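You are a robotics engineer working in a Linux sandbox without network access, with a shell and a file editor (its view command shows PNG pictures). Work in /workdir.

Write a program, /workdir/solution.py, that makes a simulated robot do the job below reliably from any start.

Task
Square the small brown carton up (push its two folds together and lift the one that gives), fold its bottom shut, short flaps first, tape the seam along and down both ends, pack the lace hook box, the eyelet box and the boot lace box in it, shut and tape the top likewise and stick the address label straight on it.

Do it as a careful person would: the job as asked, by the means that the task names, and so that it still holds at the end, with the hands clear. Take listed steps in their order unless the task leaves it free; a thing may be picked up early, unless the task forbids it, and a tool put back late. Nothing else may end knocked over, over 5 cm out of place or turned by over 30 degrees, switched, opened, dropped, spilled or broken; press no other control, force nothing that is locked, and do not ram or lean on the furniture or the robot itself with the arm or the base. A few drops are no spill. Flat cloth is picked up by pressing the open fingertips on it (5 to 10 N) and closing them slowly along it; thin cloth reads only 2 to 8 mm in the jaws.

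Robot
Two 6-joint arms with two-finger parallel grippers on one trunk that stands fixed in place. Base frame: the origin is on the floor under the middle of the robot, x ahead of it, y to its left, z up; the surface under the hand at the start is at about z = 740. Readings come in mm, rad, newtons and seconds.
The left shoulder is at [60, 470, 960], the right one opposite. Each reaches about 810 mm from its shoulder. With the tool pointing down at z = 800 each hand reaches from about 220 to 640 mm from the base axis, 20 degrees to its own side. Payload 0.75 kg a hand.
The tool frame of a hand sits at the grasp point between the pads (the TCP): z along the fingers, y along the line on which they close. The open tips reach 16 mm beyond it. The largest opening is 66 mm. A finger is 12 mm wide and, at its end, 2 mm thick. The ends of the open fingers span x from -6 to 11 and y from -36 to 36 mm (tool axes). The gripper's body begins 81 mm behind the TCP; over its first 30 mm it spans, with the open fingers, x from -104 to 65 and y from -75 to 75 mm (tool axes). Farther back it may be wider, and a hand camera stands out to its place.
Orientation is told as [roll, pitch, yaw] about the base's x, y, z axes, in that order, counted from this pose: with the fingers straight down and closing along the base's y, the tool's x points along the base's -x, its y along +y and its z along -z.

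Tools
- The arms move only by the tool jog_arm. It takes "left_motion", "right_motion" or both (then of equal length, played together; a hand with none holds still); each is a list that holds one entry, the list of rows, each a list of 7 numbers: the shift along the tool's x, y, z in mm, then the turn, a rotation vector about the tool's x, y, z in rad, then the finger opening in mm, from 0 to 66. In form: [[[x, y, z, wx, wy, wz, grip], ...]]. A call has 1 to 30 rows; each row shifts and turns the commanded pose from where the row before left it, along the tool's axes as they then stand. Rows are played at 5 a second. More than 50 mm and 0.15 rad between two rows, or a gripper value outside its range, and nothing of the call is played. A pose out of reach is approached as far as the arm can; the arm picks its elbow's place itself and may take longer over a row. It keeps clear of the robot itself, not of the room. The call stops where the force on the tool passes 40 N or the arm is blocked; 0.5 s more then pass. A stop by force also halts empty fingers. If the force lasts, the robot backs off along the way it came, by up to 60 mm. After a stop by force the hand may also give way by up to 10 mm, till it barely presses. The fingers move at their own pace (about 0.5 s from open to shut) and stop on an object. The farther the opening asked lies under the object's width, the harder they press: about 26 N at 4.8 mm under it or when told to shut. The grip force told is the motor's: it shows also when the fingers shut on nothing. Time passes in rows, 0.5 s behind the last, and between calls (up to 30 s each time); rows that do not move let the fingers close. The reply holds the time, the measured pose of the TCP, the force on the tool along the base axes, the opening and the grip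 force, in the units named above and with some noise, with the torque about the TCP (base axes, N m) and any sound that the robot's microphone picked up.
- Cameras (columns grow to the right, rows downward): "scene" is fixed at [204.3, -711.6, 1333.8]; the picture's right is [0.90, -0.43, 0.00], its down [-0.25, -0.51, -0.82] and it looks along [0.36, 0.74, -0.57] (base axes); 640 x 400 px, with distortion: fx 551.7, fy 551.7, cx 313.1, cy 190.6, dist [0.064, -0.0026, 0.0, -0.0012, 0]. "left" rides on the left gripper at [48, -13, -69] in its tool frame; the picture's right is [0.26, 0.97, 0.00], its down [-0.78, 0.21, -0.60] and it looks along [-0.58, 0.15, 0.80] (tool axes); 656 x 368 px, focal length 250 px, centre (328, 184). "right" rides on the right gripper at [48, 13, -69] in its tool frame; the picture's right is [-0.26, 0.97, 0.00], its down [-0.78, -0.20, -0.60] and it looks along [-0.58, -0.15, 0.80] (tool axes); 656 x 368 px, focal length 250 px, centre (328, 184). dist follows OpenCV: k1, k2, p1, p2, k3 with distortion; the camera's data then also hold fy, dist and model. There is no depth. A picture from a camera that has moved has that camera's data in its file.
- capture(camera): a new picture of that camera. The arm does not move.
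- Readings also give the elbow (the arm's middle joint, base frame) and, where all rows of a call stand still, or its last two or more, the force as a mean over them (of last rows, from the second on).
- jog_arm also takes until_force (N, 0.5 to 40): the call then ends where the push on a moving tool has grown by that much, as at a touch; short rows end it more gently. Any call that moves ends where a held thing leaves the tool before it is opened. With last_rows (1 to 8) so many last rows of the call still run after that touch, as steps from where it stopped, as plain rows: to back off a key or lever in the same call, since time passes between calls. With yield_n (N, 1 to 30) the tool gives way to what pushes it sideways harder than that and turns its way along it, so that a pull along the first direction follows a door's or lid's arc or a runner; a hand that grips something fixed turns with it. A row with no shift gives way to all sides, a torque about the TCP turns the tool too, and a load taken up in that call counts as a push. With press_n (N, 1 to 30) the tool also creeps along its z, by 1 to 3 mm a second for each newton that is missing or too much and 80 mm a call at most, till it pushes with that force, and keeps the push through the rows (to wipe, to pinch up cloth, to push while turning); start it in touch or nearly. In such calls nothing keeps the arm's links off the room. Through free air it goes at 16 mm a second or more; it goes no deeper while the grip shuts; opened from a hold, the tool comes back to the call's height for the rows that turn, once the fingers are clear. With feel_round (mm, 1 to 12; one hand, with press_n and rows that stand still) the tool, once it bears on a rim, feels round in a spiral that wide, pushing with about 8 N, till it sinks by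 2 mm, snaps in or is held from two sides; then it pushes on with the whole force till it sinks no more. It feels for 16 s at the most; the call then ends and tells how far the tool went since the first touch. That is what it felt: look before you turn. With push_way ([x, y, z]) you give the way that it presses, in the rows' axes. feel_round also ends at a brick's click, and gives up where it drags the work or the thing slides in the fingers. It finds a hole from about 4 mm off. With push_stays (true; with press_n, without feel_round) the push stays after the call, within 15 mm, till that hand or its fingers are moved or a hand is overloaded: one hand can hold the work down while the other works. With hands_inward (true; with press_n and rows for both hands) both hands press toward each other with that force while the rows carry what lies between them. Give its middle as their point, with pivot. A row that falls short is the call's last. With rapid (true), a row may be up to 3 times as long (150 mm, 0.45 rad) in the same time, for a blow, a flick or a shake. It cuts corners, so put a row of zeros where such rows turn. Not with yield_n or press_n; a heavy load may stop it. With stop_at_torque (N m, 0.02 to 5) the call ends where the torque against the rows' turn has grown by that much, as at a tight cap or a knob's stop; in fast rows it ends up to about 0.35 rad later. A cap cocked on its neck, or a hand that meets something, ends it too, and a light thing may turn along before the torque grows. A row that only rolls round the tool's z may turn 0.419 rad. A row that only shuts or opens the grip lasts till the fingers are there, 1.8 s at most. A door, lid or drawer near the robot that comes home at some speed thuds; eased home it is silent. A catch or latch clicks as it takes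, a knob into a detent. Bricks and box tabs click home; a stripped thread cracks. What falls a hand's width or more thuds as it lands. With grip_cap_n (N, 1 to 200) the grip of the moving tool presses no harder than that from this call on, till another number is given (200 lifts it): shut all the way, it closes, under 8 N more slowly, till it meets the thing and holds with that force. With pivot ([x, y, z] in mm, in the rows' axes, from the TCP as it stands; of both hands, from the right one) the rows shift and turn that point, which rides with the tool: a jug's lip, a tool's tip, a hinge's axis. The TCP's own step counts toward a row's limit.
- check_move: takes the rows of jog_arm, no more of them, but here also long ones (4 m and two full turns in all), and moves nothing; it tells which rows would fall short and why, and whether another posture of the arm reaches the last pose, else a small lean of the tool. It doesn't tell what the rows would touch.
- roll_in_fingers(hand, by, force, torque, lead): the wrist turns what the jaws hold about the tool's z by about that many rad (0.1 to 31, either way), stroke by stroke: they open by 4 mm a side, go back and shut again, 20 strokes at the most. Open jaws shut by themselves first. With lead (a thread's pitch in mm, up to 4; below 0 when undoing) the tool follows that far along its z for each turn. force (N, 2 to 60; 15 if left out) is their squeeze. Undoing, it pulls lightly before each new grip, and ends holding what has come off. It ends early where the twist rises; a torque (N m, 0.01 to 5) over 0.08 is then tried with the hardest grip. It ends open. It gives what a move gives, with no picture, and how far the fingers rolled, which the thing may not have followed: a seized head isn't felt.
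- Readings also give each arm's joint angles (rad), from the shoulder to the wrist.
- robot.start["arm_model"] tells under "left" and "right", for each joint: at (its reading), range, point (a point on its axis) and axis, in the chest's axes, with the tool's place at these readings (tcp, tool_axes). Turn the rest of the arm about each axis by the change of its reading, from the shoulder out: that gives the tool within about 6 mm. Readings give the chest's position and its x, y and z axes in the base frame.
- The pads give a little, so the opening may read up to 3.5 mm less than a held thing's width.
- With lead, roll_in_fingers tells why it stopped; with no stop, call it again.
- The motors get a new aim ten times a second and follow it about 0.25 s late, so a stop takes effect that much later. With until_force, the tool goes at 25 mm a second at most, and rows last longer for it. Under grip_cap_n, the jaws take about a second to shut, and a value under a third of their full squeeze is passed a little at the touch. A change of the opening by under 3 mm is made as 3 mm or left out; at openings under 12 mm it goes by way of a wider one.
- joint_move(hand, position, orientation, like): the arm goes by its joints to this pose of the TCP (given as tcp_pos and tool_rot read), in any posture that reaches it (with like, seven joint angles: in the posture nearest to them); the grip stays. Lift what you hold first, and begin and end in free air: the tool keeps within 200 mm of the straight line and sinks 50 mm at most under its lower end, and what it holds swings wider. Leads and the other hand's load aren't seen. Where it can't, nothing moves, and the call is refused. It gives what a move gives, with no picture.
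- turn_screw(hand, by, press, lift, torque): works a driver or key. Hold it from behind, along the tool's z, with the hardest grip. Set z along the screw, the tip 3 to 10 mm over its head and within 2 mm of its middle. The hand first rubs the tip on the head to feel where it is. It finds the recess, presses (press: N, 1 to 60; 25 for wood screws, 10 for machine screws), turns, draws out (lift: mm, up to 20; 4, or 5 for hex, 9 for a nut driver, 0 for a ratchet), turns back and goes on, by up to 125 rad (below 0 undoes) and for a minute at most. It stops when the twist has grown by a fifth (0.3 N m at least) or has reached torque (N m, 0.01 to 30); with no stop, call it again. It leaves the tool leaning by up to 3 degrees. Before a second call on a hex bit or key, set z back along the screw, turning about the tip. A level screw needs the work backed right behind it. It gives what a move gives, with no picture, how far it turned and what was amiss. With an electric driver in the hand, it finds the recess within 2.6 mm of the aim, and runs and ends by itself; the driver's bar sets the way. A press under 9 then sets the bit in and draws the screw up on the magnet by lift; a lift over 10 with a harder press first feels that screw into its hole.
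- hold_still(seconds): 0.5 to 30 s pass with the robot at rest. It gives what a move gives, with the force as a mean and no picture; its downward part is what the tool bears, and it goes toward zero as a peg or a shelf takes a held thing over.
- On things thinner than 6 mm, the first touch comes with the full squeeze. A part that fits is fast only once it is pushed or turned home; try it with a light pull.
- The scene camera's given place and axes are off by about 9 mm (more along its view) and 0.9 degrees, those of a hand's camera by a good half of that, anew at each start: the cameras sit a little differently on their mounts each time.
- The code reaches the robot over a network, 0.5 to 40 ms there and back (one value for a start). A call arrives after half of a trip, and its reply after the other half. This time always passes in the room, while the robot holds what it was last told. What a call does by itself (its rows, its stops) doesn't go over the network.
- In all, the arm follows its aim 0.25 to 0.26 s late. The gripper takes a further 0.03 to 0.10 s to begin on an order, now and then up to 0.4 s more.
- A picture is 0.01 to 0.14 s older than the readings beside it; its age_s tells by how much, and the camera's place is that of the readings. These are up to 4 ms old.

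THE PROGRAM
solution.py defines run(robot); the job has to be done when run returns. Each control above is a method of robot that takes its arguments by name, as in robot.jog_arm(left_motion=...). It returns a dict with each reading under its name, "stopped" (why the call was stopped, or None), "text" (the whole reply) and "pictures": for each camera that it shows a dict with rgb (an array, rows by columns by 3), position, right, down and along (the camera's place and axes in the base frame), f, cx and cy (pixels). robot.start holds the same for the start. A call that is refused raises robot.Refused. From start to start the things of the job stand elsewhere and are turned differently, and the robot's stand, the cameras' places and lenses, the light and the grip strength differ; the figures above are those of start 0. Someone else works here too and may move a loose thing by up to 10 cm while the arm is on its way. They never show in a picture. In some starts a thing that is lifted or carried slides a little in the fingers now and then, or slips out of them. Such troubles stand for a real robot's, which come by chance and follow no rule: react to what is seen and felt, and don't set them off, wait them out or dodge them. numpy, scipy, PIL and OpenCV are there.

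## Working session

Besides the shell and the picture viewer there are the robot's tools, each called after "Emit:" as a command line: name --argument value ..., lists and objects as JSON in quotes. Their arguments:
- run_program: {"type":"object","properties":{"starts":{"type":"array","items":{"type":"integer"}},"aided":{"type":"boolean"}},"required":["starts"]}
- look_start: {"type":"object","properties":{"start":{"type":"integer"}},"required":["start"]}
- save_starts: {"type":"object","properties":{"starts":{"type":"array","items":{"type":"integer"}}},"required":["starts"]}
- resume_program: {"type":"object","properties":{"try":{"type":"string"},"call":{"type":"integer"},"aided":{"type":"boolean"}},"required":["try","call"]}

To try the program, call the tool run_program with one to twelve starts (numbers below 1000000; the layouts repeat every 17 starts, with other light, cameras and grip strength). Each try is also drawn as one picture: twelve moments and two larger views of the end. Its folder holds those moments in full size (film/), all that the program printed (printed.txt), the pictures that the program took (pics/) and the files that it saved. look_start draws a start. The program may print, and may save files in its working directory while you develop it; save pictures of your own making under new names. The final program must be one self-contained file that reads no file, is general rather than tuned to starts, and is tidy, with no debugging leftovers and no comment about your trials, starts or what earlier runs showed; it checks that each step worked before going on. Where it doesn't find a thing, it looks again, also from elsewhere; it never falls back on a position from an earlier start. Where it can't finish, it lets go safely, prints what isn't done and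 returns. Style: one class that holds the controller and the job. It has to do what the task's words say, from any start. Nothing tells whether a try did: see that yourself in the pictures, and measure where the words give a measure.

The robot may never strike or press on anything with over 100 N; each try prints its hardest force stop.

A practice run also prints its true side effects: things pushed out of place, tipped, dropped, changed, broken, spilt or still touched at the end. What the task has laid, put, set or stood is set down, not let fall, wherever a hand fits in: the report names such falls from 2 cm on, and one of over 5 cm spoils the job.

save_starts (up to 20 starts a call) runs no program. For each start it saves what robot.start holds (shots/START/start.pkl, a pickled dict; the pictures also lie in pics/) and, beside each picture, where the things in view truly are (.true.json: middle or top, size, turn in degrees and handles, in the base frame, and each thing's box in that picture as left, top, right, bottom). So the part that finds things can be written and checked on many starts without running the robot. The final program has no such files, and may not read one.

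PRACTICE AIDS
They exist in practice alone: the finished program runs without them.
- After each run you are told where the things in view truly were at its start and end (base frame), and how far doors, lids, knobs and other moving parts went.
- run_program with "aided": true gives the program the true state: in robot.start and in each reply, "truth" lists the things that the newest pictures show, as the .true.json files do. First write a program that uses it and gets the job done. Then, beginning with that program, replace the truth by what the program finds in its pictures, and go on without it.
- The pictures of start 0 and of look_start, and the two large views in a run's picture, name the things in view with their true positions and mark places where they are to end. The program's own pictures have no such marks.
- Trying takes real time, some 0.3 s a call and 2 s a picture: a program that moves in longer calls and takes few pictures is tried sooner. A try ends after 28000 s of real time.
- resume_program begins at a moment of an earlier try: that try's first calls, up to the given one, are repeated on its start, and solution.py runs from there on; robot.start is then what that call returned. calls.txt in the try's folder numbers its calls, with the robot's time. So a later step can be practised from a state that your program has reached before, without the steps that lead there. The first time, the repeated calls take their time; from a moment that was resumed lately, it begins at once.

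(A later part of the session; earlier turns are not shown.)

```bash
cd /workdir; cat src/60_shut.py
```

```text
    # ---------------------------------------------------------------------------------------------------- flaps

    def by_carton(self, along, across, up=0):
        """A point by the standing carton: from the middle of its upper creases toward its far end, left and up."""
        carton = self.things['carton']
        x, y, yaw, corner = carton.at[:4]
        return np.r_[x, y, carton.rim + up] + along * level(yaw) + across * level(yaw + corner)

    def on_flap(self, flap, angle, radius, axes, aside=0, gap=0):
        """The pose with the fingertips on the outside of a flap (right, far, left, near) that is folded this far."""
        inward = level(self.things['carton'].at[2] + 90 + 90 * flap)
        crease = self.by_carton(*((0, -SHORT), (LONG, 0), (0, SHORT), (-LONG, 0))[flap], -CARD * (flap % 2))
        face = blend(-inward, Z, angle)
        gap += CARD + 5 * abs(axes[:, 0] @ face)
        return tip_at(crease + aside * np.cross(inward, Z) + radius * blend(Z, inward, angle) + gap * face, axes)

    def pushing(self, flap, angle, dips, roll, aside=0, gap=0):
        """The pose of a hand that folds a flap from behind; it dips more steeply as the flap goes down."""
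        axes = pointing(self.things['carton'].at[2] + 90 + 90 * flap, np.interp(angle, (0, 90), dips), roll)
        return self.on_flap(flap, angle, np.interp(angle, (0, 90), ((57, 52, 48, 52)[flap], 47)), axes, aside, gap)

    def face_flaps(self, pushers, opening):
        """Bring each hand behind its flap; gives for each its pose as a function of the flap's angle."""
        poses = {}
        for hand, (flap, aside, *choices) in pushers.items():
            first = min(self.things['carton'].at[4 + flap], 0)

            def way(dips, roll):
                behind = self.pushing(flap, first, dips, roll, aside, 30)
                return [shifted(behind, 40 * Z), behind] + [self.pushing(flap, a, dips, roll, aside) for a in (0, 50, 100)]

            dips, roll = self.prepare(hand, ((choice, way(*choice)) for choice in product(*choices)), ['carton'], opening)
            poses[hand] = partial(self.pushing, flap, dips=dips, roll=roll, aside=aside)
        self.move(**{hand: poses[hand](min(self.things['carton'].at[4 + pushers[hand][0]], 0), gap=12) for hand in poses})
        self.settle(*poses)
        return poses

    def fold_both(self, poses, left, right):
        """Fold two flaps at once, each from one angle to another; one that is right down is also pressed on."""
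        count = int(max(np.ptp(left), np.ptp(right)) / 5) + 2
        self.play(**{hand: [(*poses[hand](a), -np.interp(a, (98, 100), (0, 7)) * Z) for a in np.linspace(*span, count)]
                     for hand, span in (('left', left), ('right', right))})

    def start_short_flaps(self):
        """Fold both short flaps in at once, since one hand alone would only push the empty carton away."""
        poses = self.face_flaps(SHORT_PUSHERS, 40)
        self.fold_both(poses, (0, 95), (0, 95))
        self.wait(3)
        self.fold_both(poses, (95, 35), (95, 35))
        self.things['carton'].at[[5, 7]] = 50
        for hand in SIDE:
            self.withdraw(hand, 70)
            self.park(hand)
        self.inspect('carton', 'right', 'left')
        if min(self.things['carton'].at[[5, 7]]) < 20:
            raise RuntimeError('a short flap still stands')

    def crease_short_flap(self, flap):
        """Fold a short flap in and squeeze it toward its wall, so far that it springs back only to level."""
        carton = self.things['carton']

        def pose(side, opening, inside, up):
            point = self.by_carton((2 - flap) * (LONG - inside + opening / 2), 20 * side, up - CARD)
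            return tip_at(point, pointing(carton.at[2] + 90 * side, 83))

        ways = ((side, [pose(side, *station) for station in [(12, -34, 85), *CREASING]]) for side in (1, -1))
        side = self.prepare('right', ways, ['carton'], 12)
        self.move(right=pose(side, *CREASING[0]))
        self.settle('right')
        for station in CREASING[1:]:
            self.arm['right'].grip = float(station[0])
            self.move(5, right=pose(side, *station))
        self.fingers('right', 19)
        squeeze = self.wait(15)['right_grasp_force']
        self.fingers('right', 66)
        self.nudge('right', 40 * Z, 6)
        self.nudge('right', 90 * Z)
        if squeeze < 0.7:
            raise RuntimeError('the fingers missed the short flap')
        carton.at[4 + flap] = 90

    def crease_short_flaps(self):
        for flap, hands in ((1, ['right']), (3, SIDE)):
            self.crease_short_flap(flap)
            self.inspect('carton', *hands)

    def holding(self, along, across, up, heading, force=0):
        """The pose of the open left fingertips on the shut long flaps."""
        axes = pointing(self.things['carton'].at[2] - 90 + heading, 35)
        return (*tip_at(self.by_carton(along, across, up), axes, FINGERTIP + 5 * X), -force * Z)

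    def shut_long_flaps(self):
        """Fold the long flaps down, and leave the left hand on them with a fingertip on each."""
        carton = self.things['carton']
        poses = self.face_flaps(LONG_PUSHERS, 50)
        lead = 'left' if carton.at[6] > 30 > carton.at[4] else 'right'
        first = 35 if max(carton.at[[4, 6]]) < 30 else 10
        self.fold_both(poses, (0, first), (0, first))
        if max(np.linalg.norm(self.miss(hand)) for hand in SIDE) > 19:
            self.fold_both(poses, (first, -10), (first, -10))
            self.caught = True
            raise RuntimeError('a long flap catches on a short one')
        for leading, following in (((first, 70), (first, 20)), ((70, 100), (20, 15)), ((100, 100), (15, 98))):
            self.fold_both(poses, **{lead: leading, other(lead): following})
        self.arm['left'].grip = 66.0
        self.move(8, left=self.holding(-45, 14, 0, -22))
        self.move(5, left=self.holding(*ON_SEAM))
        self.move(5, 4, left=self.holding(*ON_SEAM, 20))
        carton.at[4:8] = 90
        self.withdraw('right', 100)
        views = [self.peek('right', self.by_carton(0, 0, -40), carton.at[2] + 45, 45, 330), self.snap('scene')]
        before = self.by_carton(0, 0)
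        seen = self.recognise('carton', views, carton.at)
        carton.at[5:8] = 90
        if not seen or self.flaps_open() or abs((self.by_carton(0, 0) - before) @ level(carton.at[2] + 90)) > 28:
            raise RuntimeError('the long flaps are not held shut')

    # --------------------------------------------------------------------------------------------------- taping

    def place_of(self, name):
        at = self.things[name].at
        return np.r_[at[:2], at[3]], yawed(at[2])

    def take_up(self, hand, name, grip, weight=0):
        """Note that the hand now holds a thing; grip is the tool's pose in the thing's axes."""
        arm = self.arm[hand]
        arm.held, arm.grasp = (name, self.things.pop(name)), grip
        thing = arm.held[1]
        points = (dots((thing.bulk or thing.shape)(np.zeros(4))) - grip[0]) @ grip[1]
        points = points[np.linalg.norm(points, axis=1) > 30]
        arm.spheres = np.c_[points, np.full(len(points), 3)][::len(points) // 150 + 1]
        arm.loads = [((GUN_ROLL - grip[0]) @ grip[1], weight * Z)]

    def put_down(self, hand):
        """Note that the hand holds its thing no longer; gives the thing."""
        arm = self.arm[hand]
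        (name, thing), arm.held = arm.held, None
        arm.spheres, arm.loads, arm.tip = np.zeros((0, 4)), [], FINGERTIP
        self.things[name] = thing
        return thing

    def gun_way(self, back):
        """How the right hand comes down on the lying gun and goes on till its body pushes the handle's end."""
        place, offsets = self.place_of('tape gun'), ([-back, 0, 75], [-8, 0, 12], [-4, 0, 0], [18, 0, 0], [10, 0, 90])
        return [absolute(place, (GUN_GRIP + off, pointing(0, 35))) for off in offsets]

    def fetch_gun(self):
        """Take the gun so that the handle's end comes to bear under the gripper's body when it is lifted."""
        arm = self.arm['right']
        _, near, astride, pushed, above = self.reach_for('right', 'tape gun', self.gun_way, [(24,), (14,), (6,)], 54)
        self.move(right=near)
        self.settle('right')
        self.move(5, right=astride)
        self.move(5, right=pushed)
        ahead = self.place_of('tape gun')[1][:, 0]
        self.nudge('right', (self.miss('right') @ ahead - 7.5) * ahead, 3)
        self.settle('right', within=1)
        if not 16 < self.fingers('right', 0) < 28:
            raise RuntimeError("the fingers missed the gun's handle")
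        if self.gun_home is None:
            self.gun_home = self.things['tape gun'].at
        self.take_up('right', 'tape gun', GUN_GRASP, GUN_WEIGHT)
        arm.tip, self.aside = (GUN_ROLLER - GUN_GRIP) @ arm.grasp[1], -3
        self.move(12, right=above)

    def rolling(self, along, up, pitch, load=0, press=0):
        """The pose that has the gun's roller at this place on the seam's line, with the gun's nose down by pitch.

        Load 1 is a firm push toward the far end, press a force downward; the hand turns against the twist that
        they give the gun in the fingers.
        """
        yaw, lever = self.things['carton'].at[2], spin(1, np.radians(pitch)) @ UPRIGHT @ (GUN_ROLLER - GUN_GRIP)
        twist = GUN_TWIST * (load + press / GUN_PUSH * lever[0] / lever[2])
        axes = yawed(yaw) @ spin(1, np.radians(pitch - twist)) @ UPRIGHT @ GUN_GRASP[1]
        roller = self.by_carton(along, self.aside, CARD + up)
        return roller - yawed(yaw) @ lever, axes, GUN_PUSH * load * level(yaw) - press * Z

    def far_way(self, pitch, up):
        """The gun's way from behind the carton up its far wall and onto the top."""
        stations = (WALL + 28, 10, 64), (WALL + 12, up, pitch), (WALL, -9, pitch - 6, -1), (WALL + 4, 26, pitch - 6)
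        return [self.rolling(*station)[:2] for station in stations]

    def near_way(self, pitch):
        """The gun's way along the top, down the near wall and away."""
        stations = ((82, 12, 63), (-88, 12, pitch + 3), (-WALL - 8, 16, pitch), (-WALL - 8, -20, pitch),
                    (-WALL, -52, pitch, 1), (-WALL - 12, -45, 48), (-WALL - 12, 45, 48))
        return [self.rolling(*station)[:2] for station in stations]

    def roll(self, *stations, step=6):
        for station in stations:
            self.move(step, 3, right=self.rolling(*station))

    def press_on(self, lifted, pressed, least, most):
        """Roll to the station pressed(load), ever more firmly, till tape is heard to pay out; gives that load, or 0.

        The gun may have shifted in the fingers, so the roller is also lifted and tried to either side of its aim.
        """
        rips, middle = self.heard.count('rip'), self.aside
        for load, aside in dict.fromkeys((min(max(load, least), most), aside) for load, aside in PRESSINGS):
            before = self.aside
            try:
                if before != middle + aside:
                    self.roll(lifted)
                    if self.heard.count('rip') == rips:
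                        self.aside = middle + aside
                        self.roll(lifted)
                self.roll(pressed(load))
            except Unreachable:
                self.aside = before
            if self.heard.count('rip') > rips:
                self.aside += 6 * np.sign(self.aside - middle)
                return load
        self.aside = middle
        return 0

    def roll_on_top(self, along, pitch):
        self.press_on((along, 20, pitch), lambda load: (along, 12, pitch, 0, 12 * load), 0.9, 1.1)

    def roll_on_wall(self, end, up, pitch, least):
        """Roll to this height on the far (1) or near (-1) wall; gives the load under which the tape stuck."""
        load = self.press_on((end * WALL, up, pitch), lambda load: (end * WALL, up, pitch, -end * load), least, 1.5)
        if not load:
            raise RuntimeError('the tape did not stick')
        return load

    def touch_wall(self, end, up, pitch):
        """Stick the tape to a wall; gives a load under which it goes on sticking."""
        load = max(self.roll_on_wall(end, up, pitch, 0.45) + 0.15, 0.9)
        self.roll((end * WALL, up, pitch, -end * load))
        return load

    def start_tape(self):
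        """Roll the tape up the far wall and onto the top."""
        carton = self.things['carton']
        ways = ((far, self.far_way(*far) + self.near_way(near)) for far in FAR_STARTS for near in NEAR_PITCHES)
        pitch, up = self.prepare('right', ways, ['carton', 'left'], enough=8)
        self.move(12, right=self.rolling(WALL + 12, up, pitch))
        self.settle('right')
        self.heard = ''
        load = self.touch_wall(1, up, pitch)
        self.aside += 6
        self.roll_on_wall(1, -9, pitch - 6, load)
        along = level(carton.at[2])
        carton.at[:2] += along[:2] * np.clip(self.miss('right') @ along, -15, 0)
        self.roll((WALL + 4, -9, pitch - 6), (WALL + 4, 26, pitch - 6), (84, 26, pitch - 6), step=8)
        self.roll_on_top(84, pitch - 6)
        if self.miss('right')[2] < -13:
            raise RuntimeError('the roller did not get onto the top')

    def round_near_edge(self, pitch):
        """Take the roller over the top's near edge; it stays high if the carton has been drawn along."""
        carton = self.things['carton']
        for _ in range(3):
            self.roll((-WALL - 8, 14, pitch))
            free = min(self.miss('right')[2], 9)
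            self.roll((-WALL - 8, -6, pitch))
            if self.miss('right')[2] < max(9, free + 5):
                return self.roll((-WALL - 6, -20, pitch))
            self.roll((-WALL - 8, 12, pitch))
            carton.at[:2] -= 12 * level(carton.at[2])[:2]
        raise RuntimeError('the roller did not get past the edge')

    def finish_tape(self):
        """With the left hand moved aside, roll the tape along the seam and down the near wall, and cut it there."""
        for station in ((-54, 2, 14, -25), (-45, 65, 20, -18), (0, 55, 20, 0)):
            self.move(12, left=self.holding(*station))
        self.move(6, left=self.holding(*BY_SEAM, 13))
        ways = ((pitch, self.near_way(pitch)) for pitch in NEAR_PITCHES)
        pitch = self.choose('right', ways, ['carton', 'left'], enough=6).choice or NEAR_PITCHES[-1]
        for along in (40, -3, -45, -88):
            self.roll_on_top(along, np.interp(along, (-88, -20, 82), (pitch + 3, 52, 63)))
        self.roll((-92, 16, pitch + 1))
        self.move(6, 3, left=self.holding(*BY_SEAM, 20))
        self.round_near_edge(pitch)
        load = self.touch_wall(-1, -22, pitch)
        self.torn = 'snap' in self.heard
        load = self.roll_on_wall(-1, -52, pitch, load)
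        for tipped in (50, 58, 66):
            if self.heard.rfind('rip') > self.heard.rfind('snap'):
                self.roll((-WALL, -52, tipped, load), step=5)
        self.roll((-WALL - 12, -45, 48), (-WALL - 12, 45, 48), step=12)
        self.move(6, left=self.holding(0, 55, 12, 0))
        self.withdraw('left')

    def return_gun(self):
        """Lay the gun down where it was first taken from.

        It is rolled onto its side only just above the table, since it swings down then if it has slid in the fingers.
        """
        at = self.gun_home
        rest = absolute((np.r_[at[:2], at[3]], yawed(at[2])), GUN_GRASP)

        def rolled(angle):
            axes = rest[1] @ yawed(angle)
            lowest = ((np.vstack(GUN_BODY) - GUN_GRIP) @ GUN_GRASP[1] @ axes[2]).min()
            return np.r_[rest[0][:2], TABLE + 27 + 0.35 * angle - lowest], axes

        way = [rolled(angle) for angle in range(95, -1, -5)]
        self.travel('right', self.choose('right', [(None, way)], ['table']).start)
        self.play(right=way)
        self.set_down('right', rest, 24)
        self.put_down('right').at, self.gun_home = at, None
        self.fingers('right', 54)
        self.move(10, right=shifted(rest, yawed(at[2]) @ [-8, 0, 12]))
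        self.move(right=shifted(rest, yawed(at[2]) @ [-10, 0, 85]))

    def taped(self):
        """Whether the flaps are shut and tape shows along the seam and down the ends, wherever a camera faces them."""
        views = self.inspect('carton', 'right', 'left', dip=35)
        yaw = self.things['carton'].at[2]
        stations = [(along, CARD, Z) for along in range(-90, 91, 45)]
        stations += [(end * (LONG + CARD), -down, end * level(yaw)) for end in (1, -1) for down in (10, 28)]
        for along, up, normal in stations:
            points, contrasts = np.array([self.by_carton(along, across, up) for across in (-8, 8, -52, -44, 44, 52)]), []
            for view in views:
                lens = self.lens(view)
                pixels = self.project(view, lens, points).T[::-1]
                if unit(lens[0] - points[0]) @ normal > 0.4 and map_coordinates(view.bright, pixels, order=1).min() > 35:
                    amber = map_coordinates(cv2.blur(view.chroma[..., 0] - view.chroma[..., 1], (3, 3)), pixels, order=1)
                    contrasts.append(amber[:2].min() - np.median(amber[2:]))
            if max(contrasts, default=1) < 0.15:
                return False
        return not self.flaps_open()

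    def flaps_open(self):
        return min(self.things['carton'].at[[4, 6]]) < 75

    def shut_and_tape(self):
        """Shut the flaps on top and tape them, as far as that is still to do."""
        if self.flaps_open() or self.torn or not self.taped():
            self.inspect('tape gun', 'right', dip=70, distance=330)
            if self.caught:
                self.crease_short_flaps()
                self.caught = False
            self.shut_long_flaps()
            self.fetch_gun()
            self.start_tape()
            self.finish_tape()
            self.return_gun()
            self.park('left')
            if self.torn or not self.taped():
                raise RuntimeError('the tape does not run along the seam and down both ends in one piece')
        elif self.gun_home is not None:
            self.inspect('tape gun', 'right', dip=70, distance=330)
            self.fetch_gun()
            self.return_gun()

    # ---------------------------------------------------------------------------------------------- turning over

    def clamping(self, hand, spot, roll, part, lift, gap=0, force=0):
        """The pose of a hand on its long wall, when this part of the carton's half turn to the spot is done."""
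        at = self.things['carton'].at
        yaw = at[2] + (spot[2] - at[2]) * part - 12 * np.sin(np.pi * part)
        inward = level(yaw + 90 * SIDE[hand])
        turned = turn(180 * part * level(yaw - 90))
        low = (brick((-LONG - CARD, 0, -FLAP - 36), (LONG + CARD, 0, 68.5)) @ (turned @ yawed(yaw)).T)[:, 2].min()
        middle = np.r_[at[:2] + (spot[:2] - at[:2]) * part, TABLE - low + lift]
        wall, dip = middle - inward * (SHORT + CARD + gap), 10 - 0.22 * lift
        if hand == 'left':
            return (*tip_at(wall, pointing(yaw - 90, dip, roll), FINGERTIP - 5 * X), force * inward)
        up = turn(roll * inward) @ turned[:, 2]
        axes = frame(blend(inward, -up, dip * (1 - 2 * part)), up)
        return (*tip_at(wall - inward * 5 * abs(axes[:, 0] @ inward), axes), force * inward)

    def turning_ways(self, spot, part=1):
        """For each hand, its opening and the ways in which it could do this part of the half turn."""
        def way(hand, roll):
            pose = partial(self.clamping, hand, spot, roll)
            turning = [pose(t, 22) for t in np.linspace(0, part, int(8 * part) + 1)]
            return [shifted(pose(0, 0, 25), 60 * Z), pose(0, 0, 25), *turning] + [pose(1, 0, 20)] * (part == 1)

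        return [(hand, opening, [(roll, way(hand, roll)) for roll in rolls])
                for hand, opening, rolls in (('right', 56, CLAMP_ROLLS), ('left', 0, [0]))]

    def turn_over(self):
        """Clamp the carton between both hands and turn it end over end; the shut left fingers are its pivot."""
        if self.things['carton'].shape is upturned_carton:
            spot = self.free_spot((*self.things['carton'].at[:2], TURNED_YAW), upright_carton, self.turning_ways)
            pose = {hand: partial(self.clamping, hand, spot, self.prepare(hand, ways, ['carton'], opening))
                    for hand, opening, ways in self.turning_ways(spot)}

            def both(*where):
                return {hand: pose[hand](*where) for hand in SIDE}

            self.move(**both(0, 0, 25))
            self.settle(*SIDE)
            self.move(8, **both(0, 0, 1))
            self.move(8, 4, **both(0, 0, 0, 18))
            self.move(5, **both(0, 22, 0, 18))
            self.play(**{hand: [pose[hand](t, 22, 0, 18) for t in np.linspace(0, 1, 46)] for hand in SIDE})
            lowering, clear = [(both(1, lift, 0, 18), both(1, lift)) for lift in (12, 7, 3, -1)], both(1, 0, 20)
            self.stands(upright_carton, spot, TABLE + CARD + 2 * HIGH - 1)
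            for clamped, loose in lowering:
                self.move(4, **clamped)
                if max(self.miss(hand)[2] for hand in SIDE) > 9:
                    break
            self.move(4, 3, **loose)
            self.move(10, **clear)
            for hand in SIDE:
                self.nudge(hand, 130 * Z)
        self.inspect('carton', 'right', 'left')
```

```bash
cd /workdir; cat src/70_pack.py src/80_job.py src/90_run.py
```

```text
    # -------------------------------------------------------------------------------------------------- packing

    def grasp_of(self, name, heading, dip, beyond, depth):
        """The tool's pose in a box's own axes, for a grasp across its width and this far beyond its middle."""
        return level(heading) * beyond + Z * (GOODS[name][1][2] - depth), pointing(heading, dip)

    def picking_way(self, name, *grasp):
        pose = absolute(self.place_of(name), self.grasp_of(name, *grasp))
        return [shifted(pose, 15 * Z - 80 * pose[1][:, 2]), shifted(pose, 25 * Z), pose]

    def pick(self, hand, name, grasps):
        """Lift one of the goods with the best of these grasps."""
        _, over, grasp = self.reach_for(hand, name, partial(self.picking_way, name), grasps, 66)
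        self.move(**{hand: over})
        self.settle(hand)
        self.move(8, **{hand: grasp})
        self.settle(hand)
        if not -6 < self.fingers(hand, 0) - GOODS[name][1][1] < 3:
            raise RuntimeError(f'the fingers missed the {name}')
        self.take_up(hand, name, relative(self.place_of(name), grasp))
        self.nudge(hand, 70 * Z, 15)

    def packing_grasps(self, name):
        return [(heading, *STOWAGE[name].grasp, -4) for heading in (0, 180)]

    def fitting(self, hand, name, grasps, enough):
        """Those of the grasps for which the hand has this much room."""
        return [grasp for grasp in grasps if self.choose(
            hand, [(None, self.picking_way(name, *grasp))], (name, *SIDE), 66, enough).room >= enough]

    def passing_place(self, name):
        """A free place on the board or the table that both hands reach, and the left hand's grasps that fit it."""
        middle, axes = self.place_of('board')
        spots = [(*(middle + axes[:, 1] * off)[:2], bearing(axes[:, 0]), TABLE + BOARD[2]) for off in (-85, 85, 0)]
        spots += sorted(product(range(260, 560, 20), range(-100, 120, 20), (0, -30, 30, -60, 60), [TABLE]),
                        key=lambda spot: abs(spot[1] + 20) + abs(spot[2]) / 2 + abs(spot[0] - 300) / 8)
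        for enough in (9, 4, 0):
            grasps = self.fitting('left', name, PASSING_GRASPS, enough)
            for at in np.array(spots, float) if grasps else []:
                with self.supposing(name, at):
                    below = ['board'] if at[3] > TABLE else []
                    if (self.leeway(self.things[name].shape(at), name, *below) > 2 * enough
                            and self.fitting('right', name, self.packing_grasps(name), enough + 4)
                            and self.fitting('left', name, grasps, enough)):
                        return at, self.fitting('left', name, grasps, enough)
        raise RuntimeError(f'there is no place to pass the {name} on')

    def lay_down(self, hand, at):
        """Set the box in the hand down at this place and let go of it."""
        rest = absolute((np.r_[at[:2], at[3]], yawed(at[2])), self.arm[hand].grasp)
        self.prepare(hand, [(None, [shifted(rest, 70 * Z), shifted(rest, 20 * Z)])])
        self.set_down(hand, rest)
        self.put_down(hand).at = at
        self.fingers(hand, 66)
        self.nudge(hand, 90 * Z)

    def pass_on(self, name):
        """With the left hand, put one of the goods down where the right hand can take it."""
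        at, grasps = self.passing_place(name)
        self.pick('left', name, grasps)
        self.lay_down('left', at)
        self.park('left')

    def pack(self, name):
        """Set one of the goods in the carton; it leans outward on the way, so that the hand clears the flaps."""
        carton, stow, (_, width, height) = self.things['carton'], STOWAGE[name], GOODS[name][1]
        self.inspect('carton', 'right', dip=65)
        if not self.fitting('right', name, self.packing_grasps(name), 6):
            self.pass_on(name)
        self.pick('right', name, self.packing_grasps(name))
        grasp = self.arm['right'].grasp
        ahead = bearing(grasp[1][:, 2])

        def pose(side, share, z, lean=0):
            axes = turn(lean * level(carton.at[2] + 90)) @ yawed(carton.at[2] + 90 * side - ahead)
            middle = np.r_[self.by_carton(stow.along * share, stow.across * side * (share + 1) / 2)[:2], z + height / 2]
            return absolute((middle - axes[:, 2] * height / 2, axes), grasp)

        def way(side):
            floor = carton.rim - stow.depth
            return [pose(side, 0.3, carton.rim + FLAP + 25), pose(side, 0.3, carton.rim + 25),
                    pose(side, 1, max(floor + 14, carton.rim - 35), stow.lean), pose(side, 1, floor + 3, stow.lean)]

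        over, mouth, inside, rest = way(self.prepare('right', ((side, way(side)) for side in (1, -1)), ['carton', 'table']))
        self.settle('right')
        self.move(15, right=mouth)
        self.move(10, right=inside)
        self.settle('right')
        self.move(5, right=rest)
        thing = self.put_down('right')
        thing.at = np.r_[self.by_carton(stow.along, stow.across)[:2], carton.at[2] + 90, carton.rim - stow.depth]
        self.fingers('right', width + 10)
        for station in (inside, mouth, over):
            self.move(12, right=station)
        self.check_packed(name)

    def check_packed(self, name):
        """See the box in the carton, or else that it lies nowhere outside."""
        thing, carton = self.things[name], self.things['carton']
        views = [self.peek('right', self.by_carton(0, 0, -60), carton.at[2], 85, 300)]
        if self.share(views, thing.colours, thing.shape(self.measure(views, thing, thing.at)[0])) < 0.4:
            thing.at[3] = TABLE
            with suppress(RuntimeError):
                self.find(name, self.overview('right'), 'right')
            if np.linalg.norm(thing.at[:2] - carton.at[:2]) > LONG:
                raise RuntimeError(f'the {name} is not in the carton')
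        del self.things[name]

    # ------------------------------------------------------------------------------------------------ labelling

    def label_grasp(self, heading, dip, roll):
        """The tool's pose in the label's axes: aslant on the end that overhangs the feeder, jaws above each other."""
        inset = 13 + 3 * self.retries
        return tip_at(np.array([inset - LABEL[0] / 2, -22 * np.sign(heading), 0]), pointing(heading, dip, roll))

    def label_way(self, *grasp):
        place, pose = self.place_of('label'), self.label_grasp(*grasp)
        back = -40 * level(grasp[0])
        return [absolute(place, shifted(pose, off)) for off in (back + 60 * Z, back, 0, [-15, 0, 15], [-50, 0, 60])]

    def on_top(self, end, pose, along=0, up=0):
        """A pose that is told in the axes of a label in the middle of the carton's top, pointing to this end."""
        axes = yawed(self.things['carton'].at[2] + end)
        return absolute((self.by_carton(0, 0, CARD + up) + axes @ [along, -6, 0], axes), pose)

    def dabbing(self, end, along, across, up, heading, dip):
        return self.on_top(end, tip_at(np.array([along, across, up]), pointing(heading, dip), FINGERTIP + 5 * X))

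    def fetch_label(self):
        """Draw the label off its feeder, with the hand and grasp that have most room there and on the carton."""
        plans = []
        for hand, end in (('left', 180), ('right', 0)):
            for grasp in LABEL_GRASPS:
                laying = [self.on_top(end, self.label_grasp(*grasp), *at) for at in ((16, 115), (0, 9))]
                room = min(self.choose(hand, [(None, self.label_way(*grasp))], ('label', *SIDE), 30).room,
                           self.choose(hand, [(None, laying)], ('carton', *SIDE), 10).room)
                plans.append((min(room, 12), -len(plans), hand, end, grasp))
        _, _, hand, end, grasp = max(plans)
        self.things['label'].spread = 12, 12, 8, 6
        _, before, at, loose, clear = self.reach_for(hand, 'label', self.label_way, [grasp], 30)
        self.move(**{hand: before})
        self.settle(hand)
        self.move(8, **{hand: at})
        self.settle(hand)
        self.fingers(hand, 0)
        self.label_hold = hand, end, self.label_grasp(*grasp)
        self.move(5, **{hand: loose})
        self.move(8, **{hand: clear})
        with suppress(RuntimeError):
            for _ in range(3):
                self.nudge(hand, 30 * Z, 15)

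    def lay_label(self, hand, end, held):
        """Lay the label on the top, and have the other hand press it before letting go."""
        hanging = (dots([brick((-50, -38, -80), (57, 38, 0))]) - held[0]) @ held[1]
        self.arm[hand].spheres = np.c_[hanging, np.full(len(hanging), 3)]
        self.prepare(hand, [(None, [self.on_top(end, held, 16, 115)])])
        self.arm[hand].spheres = np.zeros((0, 4))
        self.settle(hand)
        for along, up in ((16, 75), (16, 60), (8, 40), (2, 20), (0, 9)):
            self.move(5, **{hand: self.on_top(end, held, along, up)})
        helper = other(hand)
        self.dab(helper, end, 12, 16, self.face_label(helper, end, [(12, 16)]))
        self.fingers(hand, 10)
        self.label_hold, self.label_laid = None, True
        self.nudge(hand, -42 * unit(self.aim(hand)[1][:, 2] * [1, 1, 0]), 3)
        self.nudge(helper, 15 * Z, 5)
        for side in SIDE:
            self.withdraw(side)
            self.park(side)

    def stick_label(self):
        """Stick the label on the carton's top and press it down all over, as far as that is still to do."""
        if not self.label_laid:
            if not self.label_hold:
                self.fetch_label()
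            self.lay_label(*self.label_hold)
        spots = list(product((20, 0, -20), (-16, 6, 28)))
        stance = self.face_label('right', 0, spots)
        for along, across in spots:
            self.move(8, right=self.dabbing(0, along, across, 14, *stance))
            self.dab('right', 0, along, across, stance)
        self.nudge('right', 15 * Z, 5)
        self.withdraw('right')
        self.check_label()

    def check_label(self):
        """See that the label lies straight on the carton's top."""
        carton = self.things['carton']
        carton.colours = 'card', 'amber', 'white'
        views = self.inspect('carton', 'right', dip=70, distance=300)
        middle = self.by_carton(0, 0, CARD)
        self.label_laid = self.recognise('label', views, (*middle[:2], carton.at[2], middle[2]))
        if not self.label_laid:
            raise RuntimeError('the label is not on the carton')
        if abs(wrap(self.things['label'].at[2] - carton.at[2], 180)) > 10:
            print('The label sticks askew.')

    def face_label(self, hand, end, spots):
        """Bring the open fingers over the label; gives the heading and dip in which they reach these spots on it."""
        stances = product((end + 90, end + 70) if hand == 'right' else (-90, -110, -125), (60, 50, 40, 35))
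        ways = ((stance, [self.dabbing(end, *spots[0], 60, *stance)] + [self.dabbing(end, *at, 0, *stance) for at in spots])
                for stance in stances)
        return self.prepare(hand, ways, ['carton'], 56)

    def dab(self, hand, end, along, across, stance):
        self.move(8, **{hand: self.dabbing(end, along, across, 3, *stance)})
        self.move(4, 3, **{hand: (*self.dabbing(end, along, across, 0, *stance), -14 * Z)})

    # -------------------------------------------------------------------------------------------------- the job

    def steps(self):
        return [('finding the things', self.survey),
                ('making room', self.push_board),
                ('squaring the carton up', self.square_up),
                ('standing the carton on its top flaps', self.stand_up),
                ('folding the short bottom flaps', self.start_short_flaps),
                ('creasing the short bottom flaps', self.crease_short_flaps),
                ('placing the carton for taping', partial(self.shift_carton, BOTTOM_SPOT)),
                ('shutting and taping the bottom', self.shut_and_tape),
                ('turning the carton over', self.turn_over),
                ('placing the carton for packing', partial(self.shift_carton, TOP_SPOT)),
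                *((f'packing the {name}', partial(self.pack, name)) for name in GOODS),
                ('folding the short top flaps', self.crease_short_flaps),
                ('shutting and taping the top', self.shut_and_tape),
                ('sticking the label on', self.stick_label)]

    def let_go(self, hand):
        """Put back what the hand holds, or else open it where it is, and take it out of the way."""
        arm = self.arm[hand]
        if arm.held and self.width(hand) < 12:
            self.put_down(hand)
        if not arm.held and self.width(hand) > 1:
            self.fingers(hand, min(66, self.width(hand) + 12))
        with suppress(RuntimeError):
            self.withdraw(hand)
        if arm.held:
            name, thing = arm.held
            self.return_gun() if name == 'tape gun' else self.lay_down(hand, thing.at)
        self.park(hand)

    def recover(self):
        """After a step has failed: free both hands, and see how the carton now stands."""
        for hand in ('right', 'left') * 2:
            with suppress(Exception):
                self.let_go(hand)
        if 'carton' in self.things:
            with suppress(Exception):
                self.inspect('carton', 'right', 'left')

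    def attempt(self, title, step):
        for self.retries in range(4):
            try:
                step()
                return True
            except Exception as trouble:
                print(f'Trouble in {title}: {trouble}.')
                self.recover()
        return False

    def work(self):
        steps = self.steps()
        while steps and self.attempt(*steps[0]):
            steps.pop(0)
        print('Not done: ' + '; '.join(title for title, _ in steps) + '.' if steps else 'The carton is packed and labelled.')


def run(robot):
    CartonPacker(robot).work()
```

```bash
cd /workdir; cat src/30_vision.py src/40_survey.py
```

```text
    # -------------------------------------------------------------------------------------------------- pictures

    def snap(self, camera):
        """A new picture, freed of distortion and of the camera's colour cast."""
        picture = self.robot.capture(camera=camera)['pictures'][camera]
        rgb = picture['rgb']
        place = picture['position'], np.c_[picture['right'], picture['down'], picture['along']]
        view = Record(camera=camera, f=picture['f'], centre=np.array([picture['cx'], picture['cy']]), scores={},
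                      weight=1.0 if camera in SIDE else 0.35)
        if 'dist' in picture:
            matrix = np.array([[view.f, 0, picture['cx']], [0, picture['fy'], picture['cy']], [0, 0, 1]])
            rgb = cv2.undistort(rgb, matrix, np.array(picture['dist']), None, matrix * [1, view.f / picture['fy'], 1])
        if camera in SIDE:
            p, axes = self.read_pose(camera)
            point, turned = self.nominal.setdefault(camera, (axes.T @ (place[0] - p), axes.T @ place[1]))
            view.q = self.read_joints(camera, tip_at(place[0], place[1] @ turned.T, point))
        self.nominal.setdefault(camera, place)
        smooth = cv2.GaussianBlur(rgb.astype(np.float32), (0, 0), 0.8) + 4
        view.chroma, view.bright = np.log(smooth[..., [0, 2]] / smooth[..., [1]]), smooth.max(2)
        mat = (view.chroma[..., 0] < -0.1) & (view.chroma[..., 1] < 0.05) & (view.bright > 60) & (view.bright < 250)
        known = self.mat_colour.setdefault(camera, [])
        view.white = 1.2 * np.median(view.bright[mat]) if mat.mean() > 0.03 else 190
        if mat.mean() > 0.03:
            known.append(np.median(view.chroma[mat], 0))
        view.chroma -= np.median(known, 0) if known else (-0.25, -0.2)
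        return view

    def lens(self, view):
        """Where the camera truly was, and its axes."""
        mount, (p, axes) = self.mount[view.camera], self.nominal[view.camera]
        p, axes = p + mount[:3], turn(mount[3:]) @ axes
        if view.camera == 'scene':
            return p, axes
        tcp, tool = forward(view.camera, view.q + self.arm[view.camera].offset)
        return tcp + tool @ p, tool @ axes

    @staticmethod
    def project(view, lens, points):
        local = (points - lens[0]) @ lens[1]
        return view.centre + view.f * local[..., :2] / np.maximum(local[..., 2:], 1)

    @staticmethod
    def evidence(view, colours):
        """For each pixel: 1 where it has one of the colours, -1 where it has not, 0 where the dark robot may be."""
        if colours not in view.scores:
            away = {name: np.min([np.hypot(view.chroma[..., 0] - a, view.chroma[..., 1] - b) for a, b in shades], 0)
                    for name, shades in COLOURS.items()}
            light, score = view.bright / view.white, -1

            def nearness(names):
                own, rest = ([away[name] for name in away if (name in names) == wanted] for wanted in (True, False))
                return np.clip((np.min(rest, 0) - np.min(own, 0)) / 0.25, -1, 1)

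            grey = nearness({'white'})
            if set(colours) - {'white'}:
                score = nearness(set(colours) - {'white'}) * np.clip((view.bright - 32) / 22, 0, 1)
                score *= np.where(grey > 0, np.clip(10 * light - 4.5, 0, 1), 1)
            if 'white' in colours:
                score = np.maximum(score, np.minimum(grey, np.clip((light - 0.92) / 0.2, -(len(colours) == 1), 1)))
            view.scores[colours] = score.astype(np.float32)
        return view.scores[colours]

    def outlines(self, view, lens, parts):
        """The outline of each part in the picture, and each of its corners as a mix of the part's points."""
        found = []
        for part in parts:
            depth, mix = (part - lens[0]) @ lens[1][:, 2] - 12, np.eye(len(part))
            if depth.min() < 0:
                i, j = np.nonzero((depth[:, None] >= 0) & (depth < 0))
                t = (depth[i] / (depth[i] - depth[j]))[:, None]
                mix = np.vstack([mix[depth >= 0], mix[i] * (1 - t) + mix[j] * t])
            pixels = self.project(view, lens, mix @ part).astype(np.float32)
            hull = cv2.convexHull(pixels, returnPoints=False)[:, 0] if len(mix) else []
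            found.append((pixels[hull], mix[hull]))
        return found

    @staticmethod
    def silhouette(view, outlines):
        mask = np.zeros(view.bright.shape, np.uint8)
        for pixels, _ in outlines:
            if len(pixels):
                cv2.fillConvexPoly(mask, np.round(pixels * 8).astype(np.int32), 1, shift=3)
        return mask

    def share(self, views, colours, parts):
        """Of the pixels in which the parts should show, the share that has the colours."""
        scores = np.concatenate([self.evidence(view, colours)[self.silhouette(
            view, self.outlines(view, self.lens(view), parts)) > 0] for view in views])
        return (scores > 0.3).sum() / max(20, (np.abs(scores) > 0.3).sum())

    def edges(self, view, colours, parts, reach):
        """Pair points on the silhouette's rim with the picture's edges within this many pixels of them."""
        lens, points = self.lens(view), np.vstack(parts)
        outlines, first, mixes, normals = self.outlines(view, lens, parts), 0, [np.zeros((0, len(points)))], [[0, 0]]
        for part, (pixels, mix) in zip(parts, outlines):
            for i in range(len(pixels)):
                side = pixels[i] - pixels[i - 1]
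                count = int(min(np.hypot(*side) / 5 + 0.6, 70))
                t = (np.arange(count)[:, None] + 0.5) / max(count, 1)
                mixes.append(np.zeros((count, len(points))))
                mixes[-1][:, first:first + len(part)] = mix[i - 1] * (1 - t) + mix[i] * t
                normals += [np.array([side[1], -side[0]]) / (np.hypot(*side) + 1e-9)] * count
            first += len(part)
        mix, normal = np.vstack(mixes), np.reshape(normals[1:], (-1, 2))
        pixel = self.project(view, lens, mix @ points)
        rim = map_coordinates(self.silhouette(view, outlines), (pixel + 1.8 * normal).T[::-1], order=0, cval=1) == 0
        mix, normal, pixel = mix[rim], normal[rim], pixel[rim]
        offsets = np.arange(-reach - 3, reach + 3.1, 0.5)
        line = pixel[:, None] + normal[:, None] * offsets[:, None]
        profile = map_coordinates(self.evidence(view, colours), line.T[::-1], order=1).T
        window = np.lib.stride_tricks.sliding_window_view(profile, 13, axis=1)
        inner, outer = window[..., :5].mean(2), window[..., 8:].mean(2)
        fall = np.minimum(inner, -outer)
        best = (fall - 0.25 * np.abs(offsets[6:-6]) / reach - 0.3 * np.abs(window[..., 6])).argmax(1)
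        each = np.arange(len(best))
        good = fall[each, best] > 0.4
        crossing = offsets[6 + best] + 0.25 * np.clip(window[each, best, 2:11].sum(1), -4, 4)
        middle = window[:, window.shape[1] // 2]
        in_sight = good | (np.minimum(np.abs(middle[:, 1]), np.abs(middle[:, 11])) > 0.5)
        return Record(view=view, mix=mix[good], normal=normal[good], in_sight=in_sight.sum(),
                      level=((pixel * normal).sum(1) + crossing)[good])

    def slips(self, edges, parts):
        """By how many pixels the rim of the parts lies off each edge."""
        pixels = self.project(edges.view, self.lens(edges.view), edges.mix @ np.vstack(parts))
        return (pixels * edges.normal).sum(1) - edges.level

    def align(self, views, colours, shape, guess, spread, reaches):
        """Fit a shape's parameters to the edges; gives them, and the share of the rim in sight that lies on one."""
        free, at = np.flatnonzero(spread), np.array(guess, float)
        scale = np.array(spread, float)[free]

        def residuals(values):
            at[free] = values
            parts = shape(at)
            slips = [self.slips(edges, parts) * edges.view.weight / max(1, reach / 5) for edges in paired]
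            soft = np.concatenate(slips)
            return np.r_[np.sign(soft) * np.sqrt(np.log1p(soft ** 2)), 2 * (values - np.take(guess, free)) / scale]

        for reach in reaches:
            paired = [self.edges(view, colours, shape(at), reach) for view in views]
            at[free] = least_squares(residuals, at[free].copy(), x_scale=scale, diff_step=None, max_nfev=12).x
        close = sum((np.abs(self.slips(edges, shape(at))) < 2).sum() * edges.view.weight for edges in paired)
        return at, close / max(25, sum(edges.in_sight * edges.view.weight for edges in paired))

    def climb(self, views, colours, shape, guess, spread):
        """Shift a shape's parameters step by step till it covers as much of its colours as it can; flaps also leap."""
        lenses = [self.lens(view) for view in views]

        def cover(at):
            parts = shape(at)
            return sum(view.weight * float(np.vdot(self.evidence(view, colours), self.silhouette(
                view, self.outlines(view, lens, parts)))) for view, lens in zip(views, lenses))

        at, best = np.array(guess, float), cover(guess)
        for size in (1, 0.5, 6, 3, 1, 0.5, 0.25, 0.12, 0.06):
            for _ in range(8):
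                before = best
                for i, sign in product(np.flatnonzero(spread)[4 * (size > 1):], (1, -1)):
                    trial = at + np.eye(len(at))[i] * sign * size * spread[i]
                    trial[4:] = np.clip(trial[4:], -25, 90)
                    value = cover(trial)
                    if value > best + 15 * size:
                        at, best = trial, value
                if best == before:
                    break
        return at

    def plan_view(self, views, colours, z):
        """The evidence as it falls on a level plane over the table, in cells of 5 mm; also the cells' places."""
        cells = np.stack(np.meshgrid(np.arange(160, 720, 5.0), np.arange(-800, 520, 5.0), [z], indexing='ij'), 3)[:, :, 0]
        seen = np.array([map_coordinates(self.evidence(view, colours), self.project(
            view, self.lens(view), cells).T[::-1], order=1).T for view in views])
        return seen.sum(0) / np.maximum(np.abs(seen).sum(0), 1), cells

    def scan(self, views, thing):
        """Search the table for the place and yaw at which a thing that shows all the marking colours fits best."""
        z = min(np.vstack(thing.shape(thing.at))[:, 2].max() - 3, TABLE + 80)
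        seen, cells = self.plan_view(views, thing.colours, z)
        marked = [np.maximum(self.plan_view(views, (mark,), z)[0], 0) for mark in thing.marks]
        best = -np.inf, thing.at
        for yaw in thing.yaws:
            inside = np.zeros((121, 121), np.uint8)
            for part in thing.shape(np.r_[0, 0, yaw, thing.at[3:]]):
                cv2.fillConvexPoly(inside, cv2.convexHull(np.round(part[:, 1::-1] / 5 + 60).astype(np.int32)), 1)
            near = cv2.dilate(inside, np.ones((7, 7), np.uint8))
            match = cv2.filter2D(seen, -1, 1.5 * inside - 0.5 * near, borderType=cv2.BORDER_CONSTANT)
            for mark in marked:
                match *= np.minimum(1, cv2.filter2D(mark, -1, near / (0.15 * inside.sum())))
            if match.max() > best[0]:
                best = match.max(), np.r_[cells.reshape(-1, 3)[match.argmax(), :2], yaw, thing.at[3:]]
        return best[1]

    def measure(self, views, thing, guess):
        """Fit a thing to the views, starting from a guess; gives the fit and its support."""
        rough = np.maximum(self.climb(views, thing.colours, thing.shape, guess, thing.spread), thing.least)
        at, support = self.align(views, thing.colours, thing.shape, rough, thing.spread, (7, 4, 3))
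        return np.maximum(at, thing.least), support

    def vantage(self, hand, target, azimuth, dip, distance, roll=0):
        """The pose from which the hand's camera sees the target in this direction, clear of the fingers."""
        axes = pointing(azimuth, dip, roll) @ spin(1, np.radians(14))
        return tip_at(target - distance * pointing(azimuth, dip)[:, 2], axes, np.array([48, 13 * SIDE[hand], -69]))

    def peek(self, hand, target, azimuth, dip, distance):
        """A picture of the target from as near to this direction and distance as the arm gets."""
        changes = product((0, 15, -15, 35, -35, 60, -60, 90, -90), (0, 12, -12, 25, -25), (0, 40, -40, 90, 160),
                          (0, 30, -30, 70, -70))
        ranked = sorted(changes, key=lambda change: np.abs(change) @ [1, 1.2, 0.35, 0.5])
        self.prepare(hand, ((None, [self.vantage(hand, target, azimuth + a, dip + b, distance + c, roll)])
                            for a, b, c, roll in ranked), enough=20)
        return self.snap(hand)

    # ---------------------------------------------------------------------------------------------------- survey

    def calibration_poses(self, hand, count):
        """Joint angles, as different from each other as can be, at which the hand's camera sees the flat carton."""
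        carton, obstacles, usable = self.things['carton'].at, self.obstacles(), []
        for _ in range(2500):
            target = np.r_[carton[:2], TABLE] + yawed(carton[2]) @ self.random.uniform([-70, -80, 0], [210, 80, 0])
            pose = self.vantage(hand, target, *self.random.uniform([-180, 35, 200, -180], [180, 90, 430, 180]))
            q = inverse(hand, [pose], self.random.choice([1, -1]))
            if np.isfinite(q).all() and abs(q[0, 4]) > 0.3 and self.room(hand, q, obstacles)[0] > 25:
                usable.append(q[0])
        usable, chosen = np.array(usable), [self.arm[hand].goal]
        for _ in range(count):
            nearest = np.linalg.norm((usable[:, None] - chosen) * [2, 2, 2, 1, 1.5, 1], axis=2).min(1)
            chosen.append(usable[nearest.argmax()])
        for i in range(1, count):
            chosen[i:] = sorted(chosen[i:], key=lambda q: row_count(chosen[i - 1], q))
        return chosen[1:]

    def calibrate(self, views):
        """Find the joints' offsets and the cameras' mounts from views of the flat carton; gives the fit's support."""
        carton = self.things['carton']

        def shape(values):
            self.mount = dict(zip(self.mount, values[3:21].reshape(3, 6).copy()))
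            for hand, offset in zip(SIDE, np.radians(values[21:]).reshape(2, 6)):
                arm = self.arm[hand]
                arm.goal, arm.offset = arm.goal + offset - arm.offset, offset
            return carton.shape(np.r_[values[:3], carton.at[3]])

        spread = [40, 40, 8] + [15, 15, 15, 1.5, 1.5, 1.5] + [12, 12, 12, 1, 1, 1] * 2 + [2, 1, 1, 5, 5, 5] * 2
        values, support = self.align(views, carton.colours, shape, np.r_[carton.at[:3], np.zeros(30)], spread,
                                     (45, 30, 20, 12, 7, 4, 3))
        shape(values)
        carton.at[:3] = values[:3]
        return support

    def overview(self, hand, spread=0):
        """Pictures of a hand's half of the table, taken from a little elsewhere if a spread is given."""
        side, views = SIDE[hand], []
        for x, y in product((320, 490), [170 if hand == 'left' else -500]):
            target = np.r_[[x, y] + self.random.normal(0, spread, 2), TABLE + 30]
            views.append(self.peek(hand, target, side * self.random.normal(12, spread), 70, 370))
        return views

    def add(self, name, shape, at, marks=(), more=(), spread=(12, 12, 8, 0), yaws=range(-90, 90, 10), bulk=None):
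        """Enter a thing: its shape, the parameters of that and their spread, its colours, and what it fills."""
        self.things[name] = Record(shape=shape, at=np.array(at, float), spread=spread, marks=marks, colours=marks + more,
                                   yaws=yaws, bulk=bulk, least=-np.inf)
        return self.things[name]

    def recognise(self, name, views, guess):
        """Fit a thing to the views from this guess on, and take the fit if they bear it out."""
        thing = self.things[name]
        at, support = self.measure(views, thing, guess)
        share = self.share(views, thing.colours, thing.shape(at))
        if share > 0.6 and support > (max(0.1, 1.1 - share) if name in GOODS else 0.45):
            thing.at = at
        return thing.at is at

    def find(self, name, views, hand):
        """Search the table for a thing; if these views do not show it well, look again from elsewhere."""
        for attempt in range(4):
            if self.recognise(name, views, self.scan(views, self.things[name])):
                return
            views = self.overview(hand, 40) + (self.overview(other(hand), 40) if attempt else [])
        raise RuntimeError(f'the {name} was not found')

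    def refresh(self, name, views, hand):
        """Measure a thing anew, or search for it if it has gone; gives how far it is from where it was thought."""
        thing = self.things[name]
        before = thing.at
        if not self.recognise(name, views, before):
            self.find(name, views, hand)
        return np.linalg.norm(thing.at[:2] - before[:2]) + 1.5 * abs(wrap(thing.at[2] - before[2], 180))

    def inspect(self, name, *hands, dip=50, distance=380):
        """Measure a thing with these hands' cameras and the scene camera; gives the views."""
        middle, views = np.vstack(self.things[name].shape(self.things[name].at)).mean(0), []
        for hand in hands:
            views.append(self.peek(hand, middle, bearing(middle - shoulder(hand)), dip, distance))
            self.park(hand)
        views.append(self.snap('scene'))
        self.refresh(name, views, hands[0])
        return views

    def reach_for(self, hand, name, way, choices, opening, ignore=()):
        """Go to the start of the best way to a thing, and again as long as it is then seen elsewhere; gives the way."""
        for _ in range(4):
            choice = self.prepare(hand, ((choice, way(*choice)) for choice in choices), (name, *ignore), opening)
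            goal = self.arm[hand].goal
            if self.refresh(name, [self.snap(hand)], hand) < 15 and self.arm[hand].goal is goal:
                return way(*choice)
        raise RuntimeError(f'the {name} does not stay in its place')

    def survey(self):
        """Calibrate on the flat carton, then find everything else."""
        self.add('unknown', resting([block((520, 1400, 85))]), (450, -100, 0, TABLE))
        for camera in self.mount:
            self.snap(camera)
        for hand in SIDE:
            self.park(hand)
        carton = self.add('carton', lying_carton, (400, 0, 0, 2), ('card',), ('amber',), yaws=range(-175, 0, 5))
        for _ in range(3):
            views = [self.snap('scene')]
            self.find('carton', views, 'right')
            for hand in SIDE:
                for q in self.calibration_poses(hand, 11):
                    with suppress(RuntimeError):
                        self.travel(hand, q)
                        views.append(self.snap(hand))
                self.park(hand)
            views.append(self.snap('scene'))
            before, after = (self.measure([view], carton, carton.at)[0] for view in (views[0], views[-1]))
            if np.abs(before - after).max() < 4 and self.calibrate(views[:-1]) > 0.7:
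                break
        else:
            raise RuntimeError('the cameras could not be calibrated')
        left, right = self.overview('left') + views[-1:], self.overview('right') + views[-1:]
        for name, (colour, size) in GOODS.items():
            self.add(name, resting([block(size)]), (400, 0, 0, TABLE + BOARD[2]), (colour, 'white'))
            self.find(name, left, 'left')
        board = self.add('board', resting([block(BOARD)]), (400, 0, 0, TABLE), ('card',))
        board.at = self.measure(left, board, np.r_[self.things['eyelet box'].at[:3], TABLE])[0]
        self.add('label', resting([block(LABEL)]), (400, 0, 0, TABLE + FEEDER[2]), ('white',),
                 bulk=resting([block(LABEL), block(FEEDER, 25) - Z * FEEDER[2]]))
        self.find('label', left, 'left')
        self.add('tape gun', resting(GUN_BODY[:2]), (400, 0, 0, TABLE + 29), ('red', 'amber'), ('cloth',),
                 yaws=range(-60, 61, 10), bulk=resting(GUN_BODY))
        self.find('tape gun', right, 'right')
        del self.things['unknown']
```

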